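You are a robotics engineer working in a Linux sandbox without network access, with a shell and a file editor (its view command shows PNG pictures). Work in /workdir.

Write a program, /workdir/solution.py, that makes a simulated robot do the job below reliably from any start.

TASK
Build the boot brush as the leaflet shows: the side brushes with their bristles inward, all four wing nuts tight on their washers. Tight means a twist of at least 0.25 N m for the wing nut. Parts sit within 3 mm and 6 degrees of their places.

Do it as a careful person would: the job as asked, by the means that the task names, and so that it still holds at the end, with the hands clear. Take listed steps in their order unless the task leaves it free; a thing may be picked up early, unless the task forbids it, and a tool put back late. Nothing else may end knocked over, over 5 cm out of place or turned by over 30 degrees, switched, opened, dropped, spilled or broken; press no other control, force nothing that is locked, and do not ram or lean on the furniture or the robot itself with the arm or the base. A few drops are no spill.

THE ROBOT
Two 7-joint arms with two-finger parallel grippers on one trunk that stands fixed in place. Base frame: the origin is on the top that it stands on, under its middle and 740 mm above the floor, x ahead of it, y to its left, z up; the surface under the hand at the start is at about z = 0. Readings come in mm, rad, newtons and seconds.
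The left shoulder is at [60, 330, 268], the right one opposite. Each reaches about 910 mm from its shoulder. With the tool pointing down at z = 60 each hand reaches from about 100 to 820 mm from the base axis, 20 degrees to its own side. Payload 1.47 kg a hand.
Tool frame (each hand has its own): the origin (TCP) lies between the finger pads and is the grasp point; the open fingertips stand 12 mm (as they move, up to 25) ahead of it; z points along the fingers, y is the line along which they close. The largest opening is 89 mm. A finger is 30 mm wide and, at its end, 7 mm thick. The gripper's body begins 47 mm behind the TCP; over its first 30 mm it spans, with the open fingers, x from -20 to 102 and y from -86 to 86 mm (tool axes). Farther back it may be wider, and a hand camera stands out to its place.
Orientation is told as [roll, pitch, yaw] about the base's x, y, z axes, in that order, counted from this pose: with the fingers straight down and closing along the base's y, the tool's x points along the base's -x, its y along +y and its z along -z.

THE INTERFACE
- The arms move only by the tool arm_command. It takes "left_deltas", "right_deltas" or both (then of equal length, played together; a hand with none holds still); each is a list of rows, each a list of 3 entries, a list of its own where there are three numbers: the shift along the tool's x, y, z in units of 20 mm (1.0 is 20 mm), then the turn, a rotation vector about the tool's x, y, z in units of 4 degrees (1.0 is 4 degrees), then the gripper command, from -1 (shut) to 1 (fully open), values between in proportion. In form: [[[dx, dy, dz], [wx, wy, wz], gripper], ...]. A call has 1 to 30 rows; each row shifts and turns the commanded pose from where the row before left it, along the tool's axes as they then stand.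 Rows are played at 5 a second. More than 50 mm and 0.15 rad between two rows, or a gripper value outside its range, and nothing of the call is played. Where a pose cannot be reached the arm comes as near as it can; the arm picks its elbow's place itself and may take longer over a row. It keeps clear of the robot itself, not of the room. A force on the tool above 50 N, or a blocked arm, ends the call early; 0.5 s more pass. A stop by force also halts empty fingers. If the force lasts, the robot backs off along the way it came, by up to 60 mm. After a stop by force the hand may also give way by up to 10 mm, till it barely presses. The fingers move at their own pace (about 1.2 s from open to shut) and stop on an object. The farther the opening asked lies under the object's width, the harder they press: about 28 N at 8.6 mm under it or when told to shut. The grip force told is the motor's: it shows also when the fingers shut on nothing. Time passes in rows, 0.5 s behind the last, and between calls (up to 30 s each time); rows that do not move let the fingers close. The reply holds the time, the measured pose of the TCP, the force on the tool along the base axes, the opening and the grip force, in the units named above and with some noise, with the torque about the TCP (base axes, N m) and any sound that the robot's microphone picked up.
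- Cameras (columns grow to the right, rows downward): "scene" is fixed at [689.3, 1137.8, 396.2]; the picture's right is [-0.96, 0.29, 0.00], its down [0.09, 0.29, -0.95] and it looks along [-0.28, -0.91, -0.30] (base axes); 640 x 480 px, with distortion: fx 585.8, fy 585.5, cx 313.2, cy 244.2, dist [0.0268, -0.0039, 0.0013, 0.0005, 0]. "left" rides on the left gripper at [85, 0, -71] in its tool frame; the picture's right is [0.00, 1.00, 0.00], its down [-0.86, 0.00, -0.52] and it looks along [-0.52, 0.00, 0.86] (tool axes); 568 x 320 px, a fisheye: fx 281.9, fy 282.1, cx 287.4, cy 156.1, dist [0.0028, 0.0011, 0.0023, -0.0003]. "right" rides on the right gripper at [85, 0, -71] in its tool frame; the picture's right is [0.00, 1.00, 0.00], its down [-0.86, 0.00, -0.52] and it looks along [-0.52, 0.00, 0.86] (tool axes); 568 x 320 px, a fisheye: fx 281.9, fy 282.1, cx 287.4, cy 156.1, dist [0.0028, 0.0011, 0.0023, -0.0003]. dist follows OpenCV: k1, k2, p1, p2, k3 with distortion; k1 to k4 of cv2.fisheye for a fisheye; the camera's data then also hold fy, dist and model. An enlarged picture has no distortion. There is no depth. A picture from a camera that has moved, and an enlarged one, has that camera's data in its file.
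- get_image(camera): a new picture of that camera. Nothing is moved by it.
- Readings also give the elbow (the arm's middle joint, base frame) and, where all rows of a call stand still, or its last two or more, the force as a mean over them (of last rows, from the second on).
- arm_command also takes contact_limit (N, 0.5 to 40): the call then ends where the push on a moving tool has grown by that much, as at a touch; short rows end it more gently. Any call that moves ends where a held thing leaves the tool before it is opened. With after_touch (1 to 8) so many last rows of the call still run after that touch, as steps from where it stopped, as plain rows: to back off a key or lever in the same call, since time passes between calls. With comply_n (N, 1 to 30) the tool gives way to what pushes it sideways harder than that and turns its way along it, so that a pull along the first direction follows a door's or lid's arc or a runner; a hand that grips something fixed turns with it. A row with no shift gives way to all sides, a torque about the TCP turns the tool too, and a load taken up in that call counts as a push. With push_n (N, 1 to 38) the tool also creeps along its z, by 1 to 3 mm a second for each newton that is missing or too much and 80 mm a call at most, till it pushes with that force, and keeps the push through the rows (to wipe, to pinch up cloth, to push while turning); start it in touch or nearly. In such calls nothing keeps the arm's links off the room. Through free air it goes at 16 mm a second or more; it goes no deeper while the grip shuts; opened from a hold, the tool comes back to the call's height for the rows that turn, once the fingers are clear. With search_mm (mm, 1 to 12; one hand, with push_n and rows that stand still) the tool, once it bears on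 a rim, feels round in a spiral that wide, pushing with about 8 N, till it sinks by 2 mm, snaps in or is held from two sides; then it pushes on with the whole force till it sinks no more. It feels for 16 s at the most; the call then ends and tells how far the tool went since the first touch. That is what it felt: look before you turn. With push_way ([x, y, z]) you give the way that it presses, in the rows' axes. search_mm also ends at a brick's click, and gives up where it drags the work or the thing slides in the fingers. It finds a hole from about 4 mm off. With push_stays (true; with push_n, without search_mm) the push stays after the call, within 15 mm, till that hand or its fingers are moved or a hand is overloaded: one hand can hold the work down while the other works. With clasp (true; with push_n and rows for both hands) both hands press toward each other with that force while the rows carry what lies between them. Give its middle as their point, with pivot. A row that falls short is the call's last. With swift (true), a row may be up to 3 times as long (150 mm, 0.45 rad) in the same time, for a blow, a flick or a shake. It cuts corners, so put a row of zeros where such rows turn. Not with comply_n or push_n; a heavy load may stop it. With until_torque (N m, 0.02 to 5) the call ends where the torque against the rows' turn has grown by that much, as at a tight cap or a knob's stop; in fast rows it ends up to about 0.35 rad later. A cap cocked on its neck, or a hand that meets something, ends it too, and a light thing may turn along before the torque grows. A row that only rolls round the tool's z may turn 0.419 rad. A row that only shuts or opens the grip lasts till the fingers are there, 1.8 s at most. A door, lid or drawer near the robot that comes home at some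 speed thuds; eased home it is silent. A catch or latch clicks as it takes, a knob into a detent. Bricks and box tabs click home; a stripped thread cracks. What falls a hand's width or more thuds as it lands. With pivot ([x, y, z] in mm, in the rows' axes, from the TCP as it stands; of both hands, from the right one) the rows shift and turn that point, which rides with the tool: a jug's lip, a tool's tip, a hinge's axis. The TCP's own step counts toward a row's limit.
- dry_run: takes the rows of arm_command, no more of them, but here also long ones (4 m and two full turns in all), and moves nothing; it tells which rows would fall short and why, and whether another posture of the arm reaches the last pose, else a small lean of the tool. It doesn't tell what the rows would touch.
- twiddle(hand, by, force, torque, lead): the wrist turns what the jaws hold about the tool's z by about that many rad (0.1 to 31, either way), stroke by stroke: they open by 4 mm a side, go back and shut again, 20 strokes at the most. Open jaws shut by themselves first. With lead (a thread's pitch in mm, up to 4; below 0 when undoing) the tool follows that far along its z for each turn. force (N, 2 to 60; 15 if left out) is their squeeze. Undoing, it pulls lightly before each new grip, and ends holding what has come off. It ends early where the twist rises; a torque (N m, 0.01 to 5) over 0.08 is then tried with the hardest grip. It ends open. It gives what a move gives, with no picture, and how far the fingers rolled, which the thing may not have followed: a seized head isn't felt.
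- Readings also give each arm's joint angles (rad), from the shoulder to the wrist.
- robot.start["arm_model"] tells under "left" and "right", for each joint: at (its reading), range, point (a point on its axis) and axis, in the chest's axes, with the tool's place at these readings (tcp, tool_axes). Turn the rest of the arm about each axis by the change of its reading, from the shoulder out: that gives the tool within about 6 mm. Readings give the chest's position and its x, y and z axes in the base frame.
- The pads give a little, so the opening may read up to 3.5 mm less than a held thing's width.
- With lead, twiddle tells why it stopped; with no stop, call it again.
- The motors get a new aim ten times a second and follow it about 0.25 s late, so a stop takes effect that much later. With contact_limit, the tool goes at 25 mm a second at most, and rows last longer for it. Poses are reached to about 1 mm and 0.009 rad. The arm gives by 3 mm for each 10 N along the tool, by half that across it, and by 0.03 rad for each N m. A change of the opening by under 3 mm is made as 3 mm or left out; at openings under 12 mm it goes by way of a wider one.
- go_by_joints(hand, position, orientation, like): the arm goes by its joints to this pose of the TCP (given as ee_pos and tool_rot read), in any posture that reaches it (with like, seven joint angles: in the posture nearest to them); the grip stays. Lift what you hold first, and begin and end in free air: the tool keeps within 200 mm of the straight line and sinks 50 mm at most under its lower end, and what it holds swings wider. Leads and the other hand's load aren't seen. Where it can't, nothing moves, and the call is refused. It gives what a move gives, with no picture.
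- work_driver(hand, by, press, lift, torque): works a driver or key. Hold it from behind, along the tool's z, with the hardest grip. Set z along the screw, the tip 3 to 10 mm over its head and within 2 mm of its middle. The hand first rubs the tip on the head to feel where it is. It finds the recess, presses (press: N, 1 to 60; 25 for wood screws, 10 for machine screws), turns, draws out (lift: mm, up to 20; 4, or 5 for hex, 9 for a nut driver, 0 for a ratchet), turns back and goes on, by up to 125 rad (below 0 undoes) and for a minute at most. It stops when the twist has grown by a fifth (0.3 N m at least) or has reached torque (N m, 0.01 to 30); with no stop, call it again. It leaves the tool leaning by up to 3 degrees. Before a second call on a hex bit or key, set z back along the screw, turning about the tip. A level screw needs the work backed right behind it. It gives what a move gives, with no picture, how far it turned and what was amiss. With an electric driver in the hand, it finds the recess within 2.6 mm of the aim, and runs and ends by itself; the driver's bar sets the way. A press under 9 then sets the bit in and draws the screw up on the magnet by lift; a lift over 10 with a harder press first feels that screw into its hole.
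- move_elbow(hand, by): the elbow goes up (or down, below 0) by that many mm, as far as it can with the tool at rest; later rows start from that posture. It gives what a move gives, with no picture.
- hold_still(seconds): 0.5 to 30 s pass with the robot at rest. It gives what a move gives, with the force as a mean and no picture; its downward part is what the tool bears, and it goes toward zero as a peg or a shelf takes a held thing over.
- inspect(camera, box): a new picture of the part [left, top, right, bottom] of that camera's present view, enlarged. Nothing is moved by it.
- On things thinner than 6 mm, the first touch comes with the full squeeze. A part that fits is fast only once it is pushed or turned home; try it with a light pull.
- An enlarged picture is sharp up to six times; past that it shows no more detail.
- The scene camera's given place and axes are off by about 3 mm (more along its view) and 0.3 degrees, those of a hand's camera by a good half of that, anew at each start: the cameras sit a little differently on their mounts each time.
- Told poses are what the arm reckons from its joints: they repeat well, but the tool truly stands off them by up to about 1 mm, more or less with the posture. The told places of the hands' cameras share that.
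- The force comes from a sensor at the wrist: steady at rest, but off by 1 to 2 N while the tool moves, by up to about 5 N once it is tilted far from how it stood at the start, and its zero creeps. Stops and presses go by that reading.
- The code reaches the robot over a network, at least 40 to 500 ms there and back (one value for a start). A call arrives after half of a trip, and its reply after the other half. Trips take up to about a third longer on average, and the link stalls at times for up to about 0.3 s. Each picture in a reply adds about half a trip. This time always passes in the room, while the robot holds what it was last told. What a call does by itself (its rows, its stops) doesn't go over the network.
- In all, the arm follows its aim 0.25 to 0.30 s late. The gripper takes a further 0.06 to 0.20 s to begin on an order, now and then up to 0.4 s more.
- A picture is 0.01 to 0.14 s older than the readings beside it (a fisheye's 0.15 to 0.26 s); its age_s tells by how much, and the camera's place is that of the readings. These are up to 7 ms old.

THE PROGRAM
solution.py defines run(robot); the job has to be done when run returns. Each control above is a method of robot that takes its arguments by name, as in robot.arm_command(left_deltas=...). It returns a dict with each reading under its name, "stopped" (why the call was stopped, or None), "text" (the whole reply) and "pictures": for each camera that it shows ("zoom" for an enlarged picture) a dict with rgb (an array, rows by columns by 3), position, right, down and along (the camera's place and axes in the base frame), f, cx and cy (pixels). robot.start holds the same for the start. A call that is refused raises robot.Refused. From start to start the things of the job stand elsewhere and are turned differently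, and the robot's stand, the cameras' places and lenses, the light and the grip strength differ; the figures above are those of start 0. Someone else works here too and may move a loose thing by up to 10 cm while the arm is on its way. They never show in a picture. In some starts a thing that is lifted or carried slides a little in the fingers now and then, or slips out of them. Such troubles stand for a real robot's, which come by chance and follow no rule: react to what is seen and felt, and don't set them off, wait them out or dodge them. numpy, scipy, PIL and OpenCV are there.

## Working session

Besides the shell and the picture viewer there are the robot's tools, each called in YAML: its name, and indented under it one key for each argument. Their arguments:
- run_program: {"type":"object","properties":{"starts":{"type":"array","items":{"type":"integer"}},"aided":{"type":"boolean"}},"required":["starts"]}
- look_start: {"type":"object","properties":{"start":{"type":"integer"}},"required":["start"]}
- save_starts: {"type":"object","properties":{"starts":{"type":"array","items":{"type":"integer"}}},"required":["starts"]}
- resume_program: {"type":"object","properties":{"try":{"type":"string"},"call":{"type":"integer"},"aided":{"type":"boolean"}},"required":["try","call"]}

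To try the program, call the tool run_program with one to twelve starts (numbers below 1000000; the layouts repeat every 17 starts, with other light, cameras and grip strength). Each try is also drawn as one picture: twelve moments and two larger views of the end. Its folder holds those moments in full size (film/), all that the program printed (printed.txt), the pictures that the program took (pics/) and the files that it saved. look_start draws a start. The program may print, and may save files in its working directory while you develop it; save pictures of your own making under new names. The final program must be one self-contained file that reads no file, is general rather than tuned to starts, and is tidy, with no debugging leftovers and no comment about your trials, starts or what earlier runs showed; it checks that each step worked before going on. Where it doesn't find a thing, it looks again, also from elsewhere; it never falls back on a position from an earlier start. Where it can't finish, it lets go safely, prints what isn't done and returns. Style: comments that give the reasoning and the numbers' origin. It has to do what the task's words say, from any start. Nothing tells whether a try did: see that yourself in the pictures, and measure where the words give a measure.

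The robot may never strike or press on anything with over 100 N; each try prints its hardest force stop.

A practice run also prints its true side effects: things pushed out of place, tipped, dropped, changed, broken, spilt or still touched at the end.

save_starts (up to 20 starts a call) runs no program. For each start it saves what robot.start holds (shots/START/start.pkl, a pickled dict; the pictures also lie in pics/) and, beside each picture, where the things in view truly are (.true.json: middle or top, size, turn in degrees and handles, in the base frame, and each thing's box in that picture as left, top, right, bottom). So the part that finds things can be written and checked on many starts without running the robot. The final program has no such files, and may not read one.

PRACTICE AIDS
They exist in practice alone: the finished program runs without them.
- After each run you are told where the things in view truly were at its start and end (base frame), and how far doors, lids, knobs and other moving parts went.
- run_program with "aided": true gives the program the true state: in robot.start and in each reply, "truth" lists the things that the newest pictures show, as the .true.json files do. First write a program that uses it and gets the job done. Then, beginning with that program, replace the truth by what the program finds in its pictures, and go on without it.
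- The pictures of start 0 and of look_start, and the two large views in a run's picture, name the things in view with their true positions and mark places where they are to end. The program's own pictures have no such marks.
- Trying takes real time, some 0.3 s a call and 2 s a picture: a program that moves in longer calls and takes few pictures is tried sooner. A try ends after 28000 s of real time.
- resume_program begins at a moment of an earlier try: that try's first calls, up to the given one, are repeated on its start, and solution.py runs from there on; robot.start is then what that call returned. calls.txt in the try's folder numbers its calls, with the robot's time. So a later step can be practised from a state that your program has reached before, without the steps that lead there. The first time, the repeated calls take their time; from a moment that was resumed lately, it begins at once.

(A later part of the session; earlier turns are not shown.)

View /tmp/m.png

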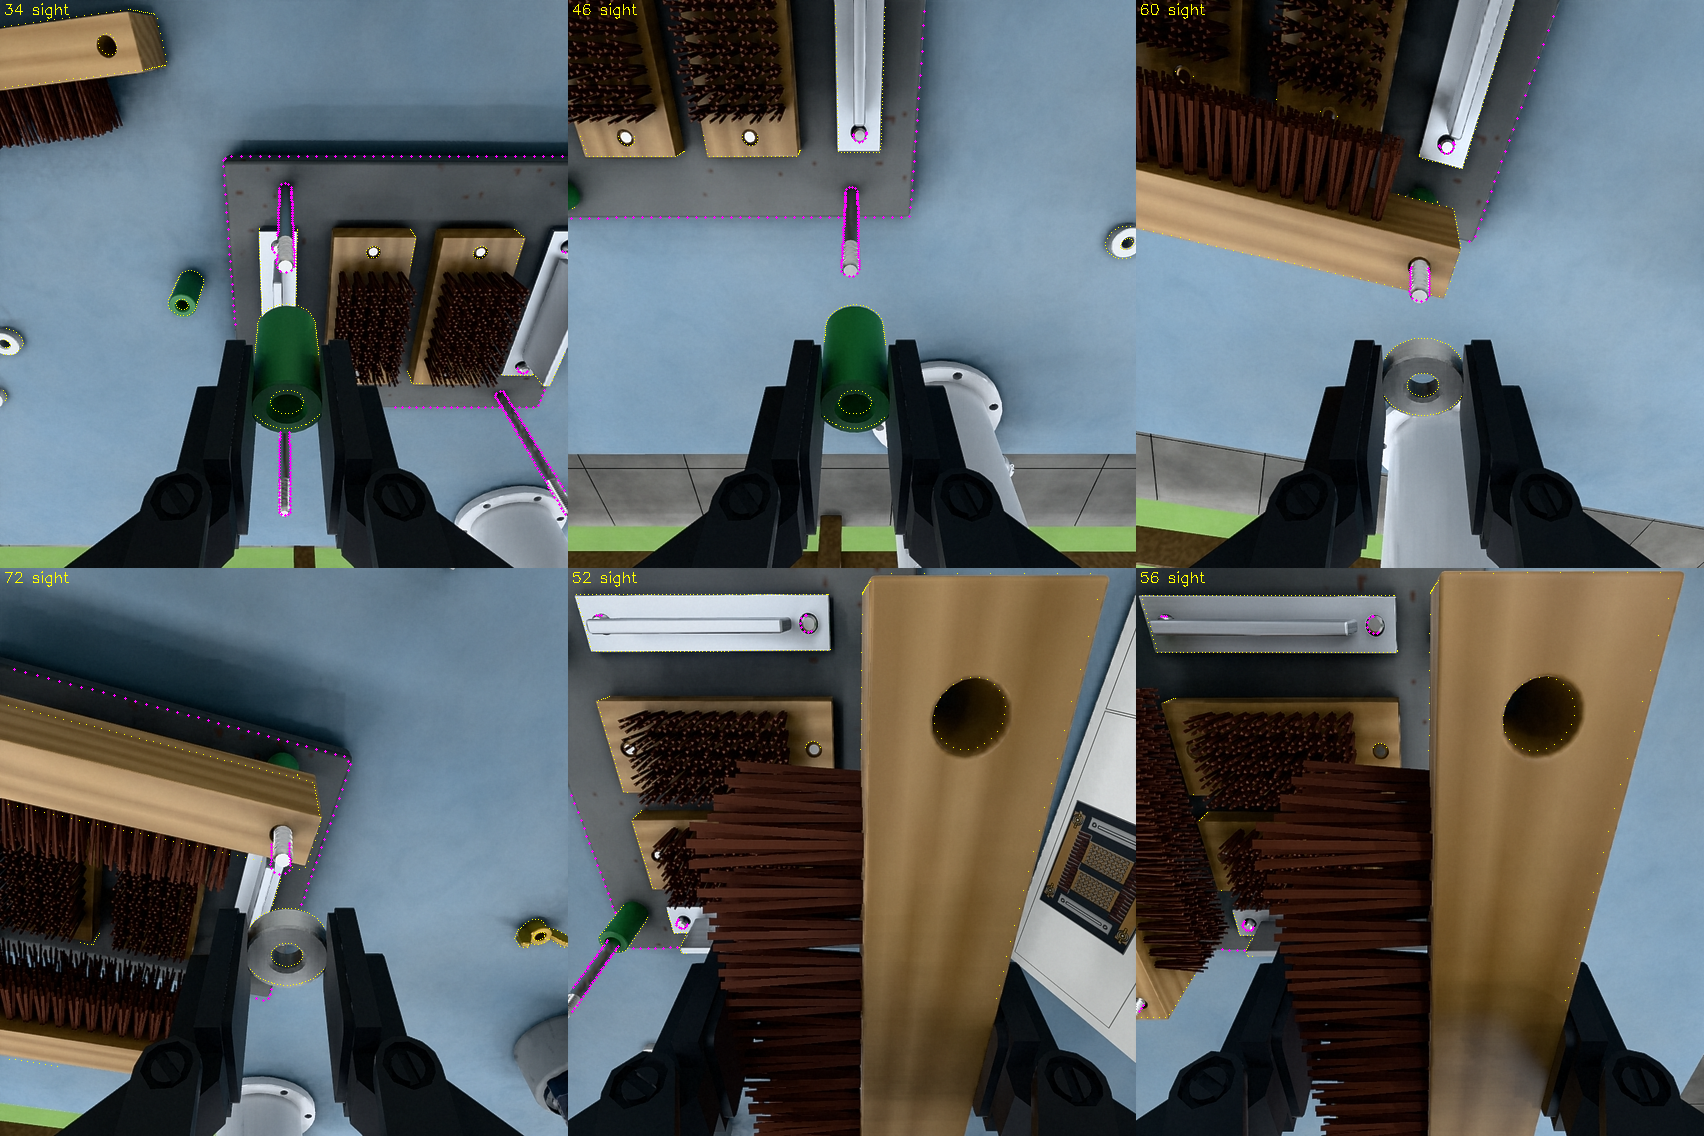

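```bash
cd /workdir && wc -l dev/src/*.py dev/hooks.py && cat dev/src/p1_geometry.py dev/src/p2_vision.py
```

```text
  244 dev/src/p1_geometry.py
  243 dev/src/p2_vision.py
  160 dev/src/p3_finding.py
  184 dev/src/p4_arm.py
   88 dev/src/p5_plan.py
   71 dev/src/p6_nut.py
  271 dev/src/p7_job.py
   60 dev/hooks.py
 1321 total
"""Builds the boot brush in the leaflet's order with two arms.

Every part has a small solid model.  The hand cameras find the parts by colour
and fit those models to the edges in the pictures: on the table before a grasp,
in the fingers before a part is lowered, and on the base afterwards.

Lengths are in mm, forces in N, angles in degrees unless a name says otherwise.
A pose is a 4 x 4 matrix.
"""
import itertools
from collections import namedtuple
from functools import cached_property, lru_cache

import cv2
import numpy as np
from scipy import ndimage
from scipy.spatial import ConvexHull
from scipy.spatial.transform import Rotation


class Setback(Exception):
    """A step did not work out as planned."""


# --------------------------------------------------------------------------
# Poses and solids
# --------------------------------------------------------------------------

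def pose(shift=(0, 0, 0), turn=(0, 0, 0)):
    """The pose with this shift and this rotation vector."""
    matrix = np.eye(4)
    matrix[:3, :3] = Rotation.from_rotvec(turn, degrees=True).as_matrix()
    matrix[:3, 3] = shift
    return matrix


def upright(x, y, z=0.0, yaw=0.0):
    return pose((x, y, z), (0, 0, yaw))


def inverse(matrix):
    return np.linalg.inv(matrix)


def carry(matrix, points):
    return np.asarray(points, float) @ matrix[:3, :3].T + matrix[:3, 3]


def rotation_of(matrix):
    return Rotation.from_matrix(matrix[:3, :3]).as_rotvec(degrees=True)


def heading(matrix):
    """The yaw of a pose, read from its y axis, which a tilt of the hand leaves level."""
    return np.degrees(np.arctan2(-matrix[0, 1], matrix[1, 1]))


def nudged(matrix, step):
    """The pose shifted and turned about its own origin by six numbers in its own axes."""
    return matrix @ pose(step[:3], step[3:])


def apart(a, b):
    """How far two poses differ: (distance, angle)."""
    return np.linalg.norm(a[:3, 3] - b[:3, 3]), np.linalg.norm(rotation_of(inverse(a) @ b))


def wrapped(angle, period=360.0):
    return (angle + period / 2) % period - period / 2


class Solid:
    """A convex body, given by its corners, with the colour class that it shows."""

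    def __init__(self, corners, colour=None):
        hull = ConvexHull(corners)
        self.corners = hull.points[hull.vertices]
        self.planes = np.unique(hull.equations.round(5), axis=0)
        self.colour = colour

    def gap(self, points):
        """Distance from each point to the body, never overrated; negative inside."""
        return (points @ self.planes[:, :3].T + self.planes[:, 3]).max(1)

    def crossing(self, eye, points, swell=0.0):
        """Where each ray enters the body (0 at the eye, 1 at the point); inf if it misses."""
        height = self.planes[:, :3] @ eye + self.planes[:, 3] - swell
        rate = (points - eye) @ self.planes[:, :3].T
        when = -height / np.where(np.abs(rate) < 1e-9, 1e-9, rate)
        enter = np.where(rate <= -1e-9, when, -np.inf).max(1)
        leave = np.where(rate > -1e-9, when, np.inf).min(1)
        return np.where((enter < leave) & (leave > 0), enter, np.inf)

    def skin(self):
        """Points on the surface, about 4 mm from each other."""
        axes = [np.linspace(low, high, int((high - low) // 4) + 2) for low, high in zip(self.corners.min(0), self.corners.max(0))]
        grid = np.stack(np.meshgrid(*axes), -1).reshape(-1, 3)
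        return np.vstack([self.corners[::4], grid[np.abs(self.gap(grid)) < 2]])

    def outline(self, eye):
        """The corners on the silhouette as seen from eye, clockwise in a picture."""
        ahead = self.corners.mean(0) - eye
        right = np.cross(ahead, np.eye(3)[np.argmin(np.abs(ahead))])
        down = np.cross(ahead, right)
        rays = self.corners - eye
        flat = np.c_[rays @ right / np.linalg.norm(right), rays @ down / np.linalg.norm(down)]
        return self.corners[ConvexHull(flat / (rays @ ahead)[:, None]).vertices]


def box(xs, ys, zs, colour=None, bevel=0.0):
    corners = np.array(list(itertools.product(xs, ys, zs)), float)
    inward = np.sign(corners.mean(0) - corners) * bevel
    return Solid(np.vstack([corners + inward * (1 - axis) for axis in np.eye(3)]), colour)


def circle(x, y, z, radius, sides=32):
    angle = np.arange(sides) * 2 * np.pi / sides
    return np.c_[x + radius * np.cos(angle), y + radius * np.sin(angle), np.full(sides, float(z))]


def cylinder(x, y, zs, radius, colour=None, bevel=0.0):
    levels = [(zs[0], radius - bevel), (zs[0] + bevel, radius), (zs[1] - bevel, radius), (zs[1], radius - bevel)]
    return Solid(np.vstack([circle(x, y, z, r) for z, r in levels]), colour)


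def along_loop(corners, spacing):
    """Evenly spaced points on a closed polygon, with the way it runs at each."""
    sides = np.roll(corners, -1, 0) - corners
    lengths = np.linalg.norm(sides, axis=1)
    ends = np.cumsum(lengths)
    count = int(np.clip(ends[-1] / spacing, 16, 160))
    at = (np.arange(count) + 0.5) * ends[-1] / count
    side = np.searchsorted(ends, at)
    ways = sides[side] / lengths[side, None]
    return corners[side] + ways * (at - ends[side] + lengths[side])[:, None], ways


# --------------------------------------------------------------------------
# The parts.  Sizes were measured in hand-camera pictures.  A part's origin is
# the middle of its underside, x runs along it and z up.
# --------------------------------------------------------------------------

class Kind:
    """What all parts of one sort share.

    solids: the bodies, whose silhouettes are fitted (all but the ragged bristles).
    rims: closed curves that show as edges inside the silhouette.
    symmetry: the turn about z after which it looks the same; 0 if it is round.
    """

    def __init__(self, name, solids, rims, symmetry):
        self.name, self.solids, self.rims, self.symmetry = name, solids, rims, symmetry
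        self.corners = np.vstack([solid.corners for solid in solids])
        self.height = self.corners[:, 2].max()
        self.radius = np.linalg.norm(self.corners[:, :2], axis=1).max()

    @cached_property
    def skin(self):
        return np.vstack([solid.skin() for solid in self.solids])


class Thing:
    """One part, or the hand's own fingers, at a pose."""

    def __init__(self, kind, where):
        self.kind, self.pose = kind, where

    @property
    def middle(self):
        return carry(self.pose, (0, 0, self.kind.height / 2))

    def gap(self, points):
        local = carry(inverse(self.pose), points)
        return np.min([solid.gap(local) for solid in self.kind.solids], axis=0)


PLATE_TOP, PIN_TOP, STUD_TOP = 22.0, 34.0, 131.3
SOLE_AT, SCRAPER_AT, PIN_ACROSS = 36.0, 100.0, 54.0      # pins: along and across the plate
STUD_ALONG, STUD_ACROSS = 95.0, 92.0
PINS = [(s * u, t * PIN_ACROSS) for u in (SOLE_AT, SCRAPER_AT) for s in (-1, 1) for t in (-1, 1)]
STUDS = [(s * STUD_ALONG, t * STUD_ACROSS) for s in (-1, 1) for t in (-1, 1)]

WING = ((7, 2), (15, 6), (19.7, 12), (19.7, 21), (19, 21.9), (14, 21.9), (7, 10))      # outline as (x, z)

BASE = Kind("base",
            [box((-135, 135), (-110, 110), (8, PLATE_TOP), "grey", 1.3)]
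            + [cylinder(x, y, (PLATE_TOP, PIN_TOP), 3.9, "steel", 0.9) for x, y in PINS]
            + [cylinder(x, y, (PLATE_TOP, STUD_TOP), 3.9, "steel", 0.9) for x, y in STUDS],
            [], 180)
SOLE = Kind("sole brush",
            [box((-65, 65), (-27, 27), (0, 16), "wood", 0.6), box((-46, 46), (-24, 24), (16, 43), "bristle")],
            [circle(s * PIN_ACROSS, 0, 16, 4.5) for s in (-1, 1)], 180)
SCRAPER = Kind("scraper",
               [box((-65, 65), (-13, 13), (0, 6), "steel", 0.5), box((-45, 45), (-3, 3), (6, 40), "steel", 0.7)],
               [circle(s * PIN_ACROSS, 0, 6, 4.5) for s in (-1, 1)], 180)
SPACER = Kind("spacer", [cylinder(0, 0, (0, 36), 10, "green", 0.7)], [circle(0, 0, 35, 4.5)], 0)
SIDE = Kind("side brush",                                # its bristles point along +y
            [box((-110, 110), (-13, 13), (0, 50), "wood", 0.6), box((-77, 77), (13, 42), (6, 44), "bristle")],
            [circle(s * STUD_ALONG, 0, 50, 4.5) for s in (-1, 1)], 360)
WASHER = Kind("washer", [cylinder(0, 0, (0, 8), 12, "steel", 0.7)], [circle(0, 0, 7, 4.5)], 0)
NUT = Kind("wing nut",
           [cylinder(0, 0, (0, 12), 9, "brass", 0.7)]
           + [Solid([(s * x, y, z) for x, z in WING for y in (-2.4, 2.4)], "brass") for s in (-1, 1)],
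           [circle(0, 0, 11.3, 4.4)], 180)


# --------------------------------------------------------------------------
# The hand, in its tool frame
# --------------------------------------------------------------------------

FULL_OPENING = 88.8
LOOK_DOWN = 31.1                                         # the tilt at which the camera looks straight down
CAMERA = pose((85, 0, -71), (0, -LOOK_DOWN, 0)) @ pose(turn=(0, 0, 90))      # axes: right, down, along


def fingertip(opening):
    """How far the fingertips stand ahead of the TCP: they swing on 52 mm links."""
    return np.sqrt(52.0 ** 2 - (opening / 2 - 9.7) ** 2) - 26.7


@lru_cache(maxsize=None)
def hand_shape(opening):
    """The fingers, their links, the gripper's body and the camera at a (whole) opening."""
    half, tip = opening / 2, fingertip(opening)
    body = [(s * x, t * 52, z) for x, z in ((22, -46), (38, -110), (38, -190)) for s in (-1, 1) for t in (-1, 1)]
    camera = [(x, y, z) for x, z in ((71, -80), (94, -64), (107, -88), (84, -102)) for y in (-14, 14)]
    solids = [Solid(body), Solid(camera), box((-57, -30), (-16, 16), (-122, -84))]
    for s in (-1, 1):
        link = ((half - 2, tip - 38), (half + 17, tip - 36), (half + 47, tip - 74), (half + 40, tip - 88), (half / 2, tip - 66))
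        solids += [box((-15, 15), (s * half, s * (half + 7)), (tip - 38, tip)),
                   box((-9, 9), (s * half, s * (half + 14)), (tip - 38, tip - 10)),
                   Solid([(x, s * y, z) for y, z in link for x in (-15, 15)])]
    return Kind("hand", solids, [], 360)


def hand_pose(position, yaw, tilt=0.0):
    """The tool pointing down, turned by yaw and with its fingers tilted toward its camera's side."""
    return pose(position, (0, 0, yaw)) @ np.diag([-1.0, 1, -1, 1]) @ pose(turn=(0, tilt, 0))


def tilt_of(tool):
    return np.degrees(np.arcsin(tool[2, 0]))


# --------------------------------------------------------------------------
# Pictures
# --------------------------------------------------------------------------

def log_colour(rgb):
    """Per pixel: redness, blueness (both against green) and lightness, as logarithms.

    A colour cast or another exposure only adds a constant to these.
    """
    log = np.log(rgb.astype(np.float32) + 8)             # the 8 calms the grain in dark pixels
    return np.dstack([log[..., 0] - log[..., 1], log[..., 2] - log[..., 1], log[..., 1]])


def table_colour(rgb):
    """The table's colour in a picture from high up, where it is the bluest large area."""
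    colour = log_colour(cv2.GaussianBlur(rgb, (0, 0), 1)).reshape(-1, 3)
    colour = colour[colour[:, 2] > np.percentile(colour[:, 2], 30)]
    blue = colour[:, 1] - colour[:, 0]
    return np.median(colour[blue > np.percentile(blue, 70)], axis=0)


def ramp(value, zero, one):
    return np.clip((value - zero) / (one - zero), 0, 1)


class View:
    """An enlarged (so undistorted) picture with the camera's pose and the hand in front of it."""

    def __init__(self, picture, hand, table, mount):
        self.f, self.centre = picture["f"], np.array([picture["cx"], picture["cy"]])
        self.told = hand.pose @ CAMERA
        self.camera = nudged(self.told, mount)
        self.hand = hand
        self.colour = log_colour(cv2.GaussianBlur(picture["rgb"].astype(np.float32), (0, 0), 0.7)) - np.float32(table)
        self.size = np.array(self.colour.shape[1::-1])
        self.classes = self.classify()

    def classify(self):
        """How much each pixel looks like each material, from 0 to 1.

        Against the table, (redness, blueness) is about (0.15, -0.11) for anything grey,
        (0.4, -0.55) for wood, (0.35, -1.1) for brass, (0.75, -0.6) for the dark bristles
        and (-0.5, -0.65) for the spacers.  Each ramp lies between two of these.
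        """
        red, blue, light = np.moveaxis(self.colour, 2, 0)
        warm = red - blue
        green = ramp(-red - blue, 0.3, 0.8) * ramp(red, 0.05, -0.15)
        table = ramp(warm, 0.17, 0.05) * ramp(red + blue, -0.4, -0.2) * ramp(light, -1.7, -1.3)
        usual, bright = np.percentile(light[table > 0.5], (50, 85)) if (table > 0.5).mean() > 0.1 else (0.0, 0.3)
        shiny = ramp(light - bright, 0.1, 0.25)           # steel may mirror the table's blue, but is lighter
        light, table = light - usual, table * (1 - shiny)
        brown = ramp(warm, 0.4, 0.8) * ramp(red, 0.05, 0.2)
        bristle = brown * ramp(red + 0.25 * blue, 0.35, 0.48) * ramp(light, -0.6, -1.0)
        grey = np.maximum(ramp(warm, 0.06, 0.18), shiny) * ramp(warm, 0.62, 0.42) * (1 - green) * ramp(light, -1.6, -1.2)
        return {"table": table, "green": green, "bristle": bristle, "grey": grey,
                "wood": brown * (1 - bristle) * ramp(light, -1.9, -1.4),
                "brass": brown * (1 - bristle) * ramp(light, -2.1, -1.6)}

    def pixels(self, seen):
        """The pixels of points given in the camera's frame."""
        return self.centre + self.f * seen[..., :2] / np.maximum(seen[..., 2:], 1.0)

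    def project(self, points):
        return self.pixels(carry(inverse(self.camera), points))

    def onto(self, pixels, z):
        """The points at height z that these pixels show."""
        flat = (np.atleast_2d(pixels) - self.centre) / self.f
        rays = np.c_[flat, np.ones(len(flat))] @ self.camera[:3, :3].T
        return self.camera[:3, 3] + rays * (z - self.camera[2, 3]) / rays[:, 2:]

    def inside(self, pixels, border=3):
        return ((pixels >= border) & (pixels < self.size - border)).all(-1)

    def hidden(self, points, things, swell):
        """Which points lie behind the hand or behind one of the things, taken a little larger."""
        hidden = np.zeros(len(points), bool)
        for thing in [self.hand, *things]:
            back = inverse(thing.pose)
            eye, local = carry(back, self.camera[:3, 3]), carry(back, points)
            for solid in thing.kind.solids:
                if solid.gap(eye[None])[0] > swell:       # not the camera's own housing
                    hidden |= solid.crossing(eye, local, swell) < 1
        return hidden

    def covered(self, things, colours=None):
        """The mask of the things' silhouettes (of their solids with these colours only, if given)."""
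        mask = np.zeros(self.size[::-1], np.uint8)
        for thing in things:
            to_camera = inverse(self.camera) @ thing.pose
            for solid in thing.kind.solids:
                seen = carry(to_camera, solid.corners)
                seen = seen[seen[:, 2] > 15]
                if len(seen) > 2 and (colours is None or solid.colour in colours):
                    cv2.fillConvexPoly(mask, cv2.convexHull(self.pixels(seen).round().astype(np.int32)), 1)
        return mask > 0


def sample(image, pixels):
    at = pixels.astype(np.float32)
    return cv2.remap(image, at[..., 0], at[..., 1], cv2.INTER_LINEAR, borderMode=cv2.BORDER_REPLICATE)


# --------------------------------------------------------------------------
# Fitting a model to the edges in pictures
# --------------------------------------------------------------------------

def model_edges(thing, view, others):
    """Points on the thing's edges that the view should show.

    Returns the points and the edges' directions in the thing's frame, and the colour class inside each.
    """
    kind = thing.kind
    eye = carry(inverse(thing.pose), view.camera[:3, 3])
    spacing = 3 * np.linalg.norm(eye) / view.f
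    loops = [(solid.outline(eye), solid) for solid in kind.solids if solid.colour != "bristle"]
    found = []
    for corners, owner in loops + [(rim, None) for rim in kind.rims]:
        points, ways = along_loop(corners, spacing)
        keep = np.ones(len(points), bool)
        for solid in kind.solids:
            if owner is None:                             # a rim lies on the surface of its solid
                keep &= solid.crossing(eye, points, 1.0 if solid.colour == "bristle" else -1.2) > 1
            elif solid is not owner:                      # no edge shows between like colours
                entry = solid.crossing(eye, points, 0.3)
                keep &= entry > (1e9 if solid.colour == owner.colour else 1)
        found.append((points[keep], ways[keep], np.full(keep.sum(), owner.colour if owner else "rim", object)))
    points, ways, colours = (np.concatenate(column) for column in zip(*found))
    world = carry(thing.pose, points)
    keep = view.inside(view.project(world)) & ~view.hidden(world, others, 0.8)
    return points[keep], ways[keep], colours[keep]


def edge_strength(view, pixels, normals, colours, offsets):
    """How much the picture looks like the wanted edge (0 to 1) at these offsets along each normal.

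    Coloured parts must end there in their own colour, which shadows cannot fake.  Steel
    mirrors its surroundings, so for it, and for the rims of holes, any step counts.
    """
    half = np.maximum(np.diff(offsets[:, :2]), 1.0)[..., None] * normals[:, None]
    at = pixels[:, None] + offsets[..., None] * normals[:, None]
    aside = normals[:, None, ::-1] * (1, -1)

    def step(image, rows):
        return sum(sample(image, (at - half + side * aside)[rows]) - sample(image, (at + half + side * aside)[rows])
                   for side in (-1, 0, 1)) / 3

    contrast = np.linalg.norm(step(view.colour, slice(None)) * (1.5, 1.5, 1), axis=2)
    strength = contrast / (contrast + 0.12)
    for colour in set(colours) & set(view.classes):
        rows = colours == colour
        strength[rows] = np.sqrt(strength[rows] * np.clip(step(view.classes[colour], rows), 0, 1))
    return strength


def solve_edges(gather, spread, reach):
    """Finds the parameters with which most model edges lie on picture edges.

    gather(x) lists, per view, the view, the visible model edges and a function that gives the
    pose of the model in the camera for any parameters.  spread is how far each parameter is
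    expected from 0; reach (mm) how far from the model the first round looks for edges.
    Returns the parameters and the share of the model's edges that was found.
    """
    random = np.random.default_rng(0)
    spread = np.asarray(spread, float)
    x, share, taps = np.zeros(len(spread)), 0.0, 41
    reaches = [reach * 0.6 ** k for k in range(12) if reach * 0.6 ** k > 1.5] + [1.5] * 3
    for reach in reaches:
        rates, strengths, steps = [], [], []
        for view, (points, ways, colours), placed in gather(x):
            if not len(points):
                continue
            seen = carry(placed(x), points)
            pixels = view.pixels(seen)
            runs = view.pixels(carry(placed(x), points + 0.1 * ways)) - pixels
            normals = runs[:, ::-1] * (1, -1) / (np.linalg.norm(runs, axis=1)[:, None] + 1e-9)
            step = np.maximum(reach * view.f / seen[:, 2], 4.0) * 2 / (taps - 1)     # pixels per tap
            moves = [view.pixels(carry(placed(x + 0.01 * change), points)) - pixels for change in np.diag(spread)]
            rates.append(np.einsum("kij,ij->ik", moves, normals) * 100 / step[:, None])
            strengths.append(edge_strength(view, pixels, normals, colours, step[:, None] * (np.arange(taps) - taps // 2)))
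            steps.append(step)
        if sum(map(len, steps)) < 12:
            return x, 0.0
        rate, strength, step = np.vstack(rates), np.vstack(strengths), np.concatenate(steps)
        rows, tap = np.arange(len(step)), np.arange(taps) - taps // 2
        move = np.zeros(len(x))                           # in units of the spread
        if reach > 1.5:
            # Try many poses at once, so that a strong wrong edge nearby does not capture the fit.
            width = np.minimum(1, 0.35 * (taps // 2) / (np.sqrt((rate ** 2).mean(0)) + 1e-9))
            soft = ndimage.gaussian_filter1d(strength, 1.0, axis=1, mode="constant")
            for shrink in (1, 0.4, 0.15):
                trials = np.vstack([move, move + random.normal(size=(600, len(x))) * width * shrink])
                index = np.clip((trials @ rate.T).round().astype(int) + taps // 2, 0, taps - 1)
                score = soft[rows, index].mean(1) - 0.002 * ((trials + x / spread) ** 2).sum(1)
                move = trials[np.argmax(score)]
        else:
            # Least squares on the nearest edge of each point; points without one lose their weight.
            peaks = strength ** 4
            blur = np.maximum(1.5 / step, 3.0)
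            for _ in range(4):
                weight = peaks * np.exp(-0.5 * ((tap - (rate @ move)[:, None]) / blur[:, None]) ** 2)
                target = (weight * tap).sum(1) / (weight.sum(1) + 1e-9)
                best = weight.max(1)
                trust = best / (best + 0.02) / (1 + ((target - rate @ move) / blur * 2) ** 2) / blur ** 2
                move = np.linalg.solve(rate.T * trust @ rate + np.eye(len(x)), rate.T @ (trust * target) - x / spread)
            share = float((best > 0.015).mean())
        x = x + move * spread
    return x, share


def fit(thing, views, others, spread, reach):
    """The thing as the views show it, and the share of its edges found.

    spread: how far it may be off along and about its own x, y, z.
    """
    def gather(x):
        moved = Thing(thing.kind, nudged(thing.pose, x))
        return [(view, model_edges(moved, view, others),
                 lambda y, view=view: inverse(view.camera) @ nudged(thing.pose, y)) for view in views]

    x, share = solve_edges(gather, np.maximum(spread, 1e-3), reach)
    return Thing(thing.kind, nudged(thing.pose, x)), share


def calibrate(base, views, others):
    """Finds how the camera truly sits on the hand, from views of the base from several sides.

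    The mount is off by a few mm and a few tenths of a degree; the base lies flat on the table.
    """
    def base_at(x):
        return base.pose @ upright(x[6], x[7], 0, x[8])

    def gather(x):
        for view in views:
            view.camera = nudged(view.told, x[:6])
        return [(view, model_edges(Thing(BASE, base_at(x)), view, others),
                 lambda y, view=view: inverse(nudged(view.told, y[:6])) @ base_at(y)) for view in views]

    x, share = solve_edges(gather, [2.5, 2.5, 4, 0.3, 0.3, 0.3, 3, 3, 0.7], 8)
    gather(x)
    return x[:6], Thing(BASE, base_at(x)), share
```

```bash
cd /workdir && cat dev/src/p3_finding.py dev/src/p4_arm.py
```

```text
# --------------------------------------------------------------------------
# Finding things
# --------------------------------------------------------------------------

SHOWS = {"grey": ("grey",), "steel": ("grey",), "wood": ("wood", "bristle"), "bristle": ("wood", "bristle"),
         "green": ("green",), "brass": ("brass",)}


def grown(mask, pixels):
    return cv2.dilate(mask.astype(np.uint8), cv2.getStructuringElement(cv2.MORPH_ELLIPSE, (2 * pixels + 1,) * 2)) > 0


def in_sight(thing, view, others):
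    """The share of the thing's corners that the view could show."""
    corners = carry(thing.pose, thing.kind.solids[0].corners)
    return float((view.inside(view.project(corners)) & ~view.hidden(corners, others, 0)).mean())


def look_alike(thing, view, others):
    """How much of the thing's silhouette has its colours, and how much table lies around it."""
    known = grown(view.covered([view.hand, *others]), 1)
    whole = view.covered([thing])
    colours = {name for solid in thing.kind.solids for name in SHOWS[solid.colour]}
    own = sum(view.classes[name] for name in colours)[whole & ~known]
    around = view.classes["table"][grown(whole, 7) & ~grown(whole, 3) & ~known]
    return (float(own.mean()) if own.size else 0.0), (float(around.mean()) if around.size else 1.0)


def on_table(guess, view, others, reach):
    """Fits a thing that stands on the table near the guess; None if the view does not bear it out."""
    slack = reach / 2
    turn = np.degrees(slack / guess.kind.radius) if guess.kind.symmetry else 0
    thing, share = fit(guess, [view], others, (slack, slack, 0, 0, 0, turn), reach)
    own, around = look_alike(thing, view, others)
    thing.score = share * own * around
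    enough = in_sight(thing, view, []) > (0.55 if thing.kind.radius > 50 else 0.9)
    return thing if enough and share > 0.85 and own > 0.45 and own + around > 1.4 else None


def blobs(view, mask, z, least):
    """The patches of a mask, laid on the plane at height z: middle, yaw of the long side, length, width."""
    count, labels = cv2.connectedComponents(mask.astype(np.uint8))
    for label in np.flatnonzero(np.bincount(labels.ravel())[1:] > 20) + 1:
        points = view.onto(np.argwhere(labels == label)[:, ::-1], z)[:, :2]
        middle, (a, b), angle = cv2.minAreaRect(points.astype(np.float32))
        if max(a, b) >= least:
            yield np.array(middle), angle + (0 if a > b else 90), max(a, b), min(a, b)


def guesses(view, kind, free):
    """Rough poses for things of this kind, from the patches of its colour among the free pixels."""
    def patches(name, z, least, closing=0, opening=1):
        mask = (view.classes[name] > 0.4) & free
        mask = ~grown(~grown(mask, closing), closing + opening)
        return blobs(view, grown(mask, opening), z, least)

    if kind is BASE:
        return [upright(*at, 0, yaw) for at, yaw, length, width in patches("grey", 20, 240, 1, 9)
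                if length < 300 and 190 < width < 250]
    if kind is SOLE:
        return [upright(*at, 0, yaw) for at, yaw, length, _ in patches("bristle", 32, 60, 4, 3) if length < 125]
    if kind is SIDE:
        return [upright(*at, 0, yaw + flip) @ upright(0, -27) for at, yaw, _, _ in patches("bristle", 28, 115, 4, 3)
                for flip in (0, 180)]
    if kind is SCRAPER:                                  # its blade's top may widen the patch to either side
        return [upright(*at, 0, yaw) @ upright(0, side * max(width - 26, 0) / 2)
                for at, yaw, length, width in patches("grey", 5, 100, 2, 2) if length < 175 and width < 75 for side in (-1, 1)]
    if kind is NUT:
        return [upright(*at, 0, yaw + turn) for at, yaw, length, _ in patches("brass", 11, 20, 1, 0) if length < 55
                for turn in (0, -25, 25)]
    if kind is SPACER:                                   # a long patch may be two of them
        return [upright(*at, 0, yaw) @ upright(share * length, 0) for at, yaw, length, _ in patches("green", 18, 15)
                for share in ((0, -0.25, 0.25) if length > 45 else (0,))]
    return [upright(*at) for at, _, length, width in patches("grey", 5, 18, 1, 1) if length < 45 and width > 16]


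def stands_free(thing, others):
    """Whether the thing has its place to itself, give or take a touch."""
    skin = carry(thing.pose, thing.kind.skin[::3])
    return all((other.gap(skin) < 1).mean() < 0.15 for other in others)


def find(view, kinds, known):
    """The things of these kinds that stand on the table in the view and are not yet known."""
    found = []
    for kind in kinds:
        others = [*known, *found]
        free = ~grown(view.covered([view.hand, *others]), 2)
        reach = {BASE: 20, SIDE: 16, SOLE: 14, SCRAPER: 12}.get(kind, 6)
        fits = [on_table(Thing(kind, guess), view, others, reach) for guess in guesses(view, kind, free)]
        for thing in sorted(filter(None, fits), key=lambda thing: -thing.score):
            if stands_free(thing, [*known, *found]):
                found.append(thing)
    return found


PARTS = (SIDE, SOLE, SCRAPER, SPACER, NUT, WASHER)       # large ones first, as their pieces may look like small ones
LEAN = 0.45             # the leaflet leans back by 0.6 mm per mm of height; somewhat less is counted on


class Bench:
    """What is known of the table: the base, the parts on it, the loose parts and what stands around."""

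    def __init__(self):
        self.base = None
        self.built = []                                   # things with poses in the base's frame
        self.loose = []
        self.room = np.zeros((0, 3))                      # points on the leaflet and whatever else is large

    def assembly(self):
        return [self.base, *(Thing(part.kind, self.base.pose @ part.pose) for part in self.built)]

    def things(self, but=None):
        return self.assembly() + [thing for thing in self.loose if thing is not but]

    def lying(self, kind):
        return [thing for thing in self.loose if thing.kind is kind]

    def still_there(self, thing, view):
        return look_alike(thing, view, self.things(but=thing))[0] > 0.35

    def note(self, view):
        """Takes in a picture.  What it shows well is found anew, as it may have been moved."""
        sight = {thing: in_sight(thing, view, self.assembly()) for thing in self.loose}
        doubted = [thing for thing in self.loose
                   if sight[thing] > 0.9 or (sight[thing] > 0.45 and not self.still_there(thing, view))]
        self.loose = [thing for thing in self.loose if thing not in doubted]
        self.loose += find(view, PARTS, self.things())
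        self.loose += [thing for thing in doubted if stands_free(thing, self.things()) and self.still_there(thing, view)]

    def map_room(self, views):
        """Puts a leaning wall round every large area where the views show neither table nor parts."""
        steps = np.arange(-700.0, 700.0, 5.0)
        cells = np.dstack([*np.meshgrid(steps, steps), np.zeros((len(steps),) * 2)]) + self.base.pose[:3, 3]
        seen, bare = np.zeros((2, *cells.shape[:2]), bool)
        for view in views:
            pixels = view.project(cells)
            known = grown(view.covered([view.hand, *self.things()]), 4)
            shown = view.inside(pixels) & (sample(np.uint8(known), pixels) == 0)
            seen |= shown
            bare |= shown & (sample(view.classes["table"], pixels) > 0.5)
        taken = grown(~grown(bare | ~seen, 3), 3)
        foot = cells[taken & grown(~taken, 1)]
        away = foot - self.base.pose[:3, 3]
        slope = away * LEAN / np.linalg.norm(away, axis=1, keepdims=True) + (0, 0, 1)
        self.room = np.vstack([foot + z * slope for z in range(0, 340, 8)])      # the leaflet is 330 high

    def obstacles(self, near, but=None):
        """Points on everything that the hand could touch when it works near a place."""
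        points = np.vstack([self.room, *(carry(thing.pose, thing.kind.skin) for thing in self.things(but))])
        return points[np.linalg.norm(points[:, :2] - near[:2], axis=1) < 200]


def clearance(tool, opening, obstacles):
    """How far the hand stays from the points.  What lies below the fingertips does not count."""
    hand = Thing(hand_shape(round(opening)), tool)
    above = obstacles[obstacles[:, 2] > carry(tool, hand.kind.corners)[:, 2].min() - 1]
    return hand.gap(above).min() if len(above) else np.inf


# --------------------------------------------------------------------------
# The arms
# --------------------------------------------------------------------------

TRAVEL_Z = 245.0        # of the TCP: the bottom of a carried side brush clears the wing nuts by 60 mm
ROW_SHIFT, ROW_TURN = 40.0, 7.5                          # per row, a little under what a row may do
FULL_STRETCH = 635.0    # shoulder to wrist; the elbow is straight at 649
WRIST_STOP = 25.0       # the last joint ends where the camera faces the shoulder; keep this far from there


def steps_to(start, goal, stride=ROW_SHIFT, twist=ROW_TURN):
    """The poses of a straight move, one per row."""
    distance, angle = apart(start, goal)
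    count = int(max(1, np.ceil(distance / stride), np.ceil(angle / twist)))
    turn = rotation_of(inverse(start) @ goal)
    path = []
    for share in np.arange(1, count + 1) / count:
        step = start @ pose(turn=turn * share)
        step[:3, 3] = start[:3, 3] + (goal[:3, 3] - start[:3, 3]) * share
        path.append(step)
    return path


def raised(tool, by):
    return upright(0, 0, by) @ tool


def at_height(tool, z):
    return raised(tool, z - tool[2, 3])


class Arm:
    """One arm.  Rows are steps from the commanded pose, so that pose is kept here as the aim."""

    def __init__(self, robot, side):
        self.robot, self.side = robot, side
        self.shoulder = np.add(robot.start["arm_model"][side]["point"][0], robot.start["chest position"])
        self.read(robot.start)
        self.aim, self.asked = self.tool, self.opening
        self.table = None                                 # the table's colour in this hand's camera
        self.mount = np.zeros(6)                          # how the camera sits off its told place

    def read(self, reply):
        def reading(name):
            return np.array(reply[f"{self.side}_{name}"], float)

        self.tool = pose(reading("ee_pos"), Rotation.from_euler("xyz", reading("tool_rot")).as_rotvec(degrees=True))
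        self.tool = self.tool @ np.diag([-1.0, 1, -1, 1])
        self.opening, self.force, self.torque = float(reading("opening")), reading("wrist_force"), reading("torque")

    # -- what the arm can do

    def bearing(self, position):
        return np.degrees(np.arctan2(*(np.asarray(position)[1::-1] - self.shoulder[1::-1])))

    def wind(self, tool):
        """How far the wrist is wound from its stop, 0 to 360."""
        return (heading(tool) - self.bearing(tool[:3, 3])) % 360

    def stretch(self, tool):
        """The distance from the shoulder to the wrist, which lies 247 behind the TCP and 76 beside its axis."""
        shoulder = carry(inverse(tool), self.shoulder) + (0, 0, 247)
        return np.hypot(np.hypot(shoulder[0], shoulder[1]) - 76, shoulder[2])

    def suits(self, tool):
        return WRIST_STOP <= self.wind(tool) <= 360 - WRIST_STOP and self.stretch(tool) < FULL_STRETCH

    def drawn_in(self, tool):
        """The pose, moved level toward the shoulder until it is in reach."""
        for _ in range(40):
            if self.stretch(tool) < FULL_STRETCH:
                break
            inward = self.shoulder[:2] - tool[:2, 3]
            tool = upright(*(4 * inward / np.linalg.norm(inward))) @ tool
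        return tool

    def swing(self, start, goal):
        """The poses of a move in which the wrist turns the way round that avoids its stop."""
        shift = goal[:3, 3] - start[:3, 3]
        turn = self.wind(goal) - self.wind(start) + wrapped(self.bearing(goal[:3, 3]) - self.bearing(start[:3, 3]))
        leans = [rotation_of(upright(0, 0, 0, -heading(end)) @ end @ np.diag([-1.0, 1, -1, 1])) for end in (start, goal)]
        angle = np.hypot(turn, np.linalg.norm(leans[1] - leans[0]))
        count = int(max(1, np.ceil(np.linalg.norm(shift) / ROW_SHIFT), np.ceil(angle / ROW_TURN)))
        return [pose(start[:3, 3] + shift * share, (0, 0, heading(start) + turn * share))
                @ pose(turn=leans[0] + (leans[1] - leans[0]) * share) @ np.diag([-1.0, 1, -1, 1])
                for share in np.arange(1, count + 1) / count]

    def route(self, start, goal):
        """Up to the travel height, across, and straight down."""
        top = max(TRAVEL_Z, goal[2, 3])
        leave = self.drawn_in(at_height(start, max(top, start[2, 3])))
        arrive = self.drawn_in(at_height(goal, top))
        return steps_to(start, leave) + [*map(self.drawn_in, self.swing(leave, arrive))] + steps_to(arrive, goal)

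    def rows(self, path):
        moves = [inverse(a) @ b for a, b in zip([self.aim, *path], path)]
        grip = float(np.clip(2 * self.asked / FULL_OPENING - 1, -1, 1))
        return [[(move[:3, 3] / 20).tolist(), (rotation_of(move) / 4).tolist(), grip] for move in moves]

    def can_follow(self, path):
        """Asks the robot, which also knows its own body, whether it could follow the path."""
        picks = np.unique(np.linspace(0, len(path) - 1, 30).round().astype(int))
        reply = self.robot.dry_run(**{f"{self.side}_deltas": self.rows([path[i] for i in picks])})
        return "fall short" not in reply["text"]

    # -- moving

    def play(self, path, **options):
        """Plays the poses as rows; returns why the robot stopped early, or None."""
        for first in range(0, len(path), 30):
            part = path[first:first + 30]
            reply = self.robot.arm_command(**{f"{self.side}_deltas": self.rows(part)}, **options)
            self.read(reply)
            self.aim = part[-1]
            distance, angle = apart(self.aim, self.tool)
            strayed = distance > 8 or angle > 3
            if reply["stopped"] or strayed:
                self.aim = self.tool                      # the robot goes on from where it came to
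            if reply["stopped"] or (strayed and not options):
                return reply["stopped"] or "the arm fell short"
        return None

    def follow(self, path):
        """A move through free air, with a row at rest to let the arm arrive."""
        stopped = self.play(path + path[-1:])
        if stopped:
            raise Setback(f"the {self.side} arm stopped: {stopped}")

    def go(self, goal):
        self.follow(self.route(self.aim, goal))

    def shift(self, goal, stride=ROW_SHIFT):
        self.follow(steps_to(self.aim, goal, stride))

    def rise(self, z=TRAVEL_Z):
        if self.aim[2, 3] < z - 1:
            self.shift(self.drawn_in(at_height(self.aim, z)))

    def settle(self, goal):
        """Goes to a pose nearby and trims the aim by what the readings still lack.

        The joints stick by about half a mm, so a full correction would only hunt to and fro.
        """
        self.shift(goal)
        for _ in range(2):
            lack = inverse(self.tool) @ goal
            if np.linalg.norm(lack[:3, 3]) < 0.6 and np.linalg.norm(rotation_of(lack)) < 0.25:
                break
            self.shift(self.aim @ pose(0.7 * lack[:3, 3], 0.7 * rotation_of(lack)))

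    def sink(self, depth, limit, stride=5.0):
        """Goes straight down until something resists with that force; tells whether something did."""
        goal = raised(self.aim, -depth)
        return self.play(steps_to(self.aim, goal, stride) + [goal], contact_limit=limit) is not None

    def grip(self, opening):
        self.asked = float(np.clip(opening, 0, FULL_OPENING))
        return self.play([self.aim])

    def rest(self, seconds=0.6):
        """Stands still, after which the force and torque are steady means."""
        self.read(self.robot.hold_still(seconds=seconds))

    # -- looking

    def hand(self):
        return Thing(hand_shape(int(np.clip(round(self.opening), 0, 89))), self.tool)

    def viewpoint(self, target, distance, wind, tilt):
        """The hand's pose from which the camera looks at the target from that far."""
        tool = hand_pose(target, 0)
        for _ in range(4):
            tool = hand_pose((0, 0, 0), self.bearing(tool[:3, 3]) + wind, tilt)
            tool[:3, 3] = target - carry(tool @ CAMERA, (0, 0, distance))
        return tool

    def look(self):
        """A picture of the largest square in view that the gripper's body stays out of."""
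        picture = self.robot.inspect(camera=self.side, box=[135, 0, 439, 304])["pictures"]["zoom"]
        if self.table is None:
            self.table = table_colour(picture["rgb"])
        return View(picture, self.hand(), self.table, self.mount)
```

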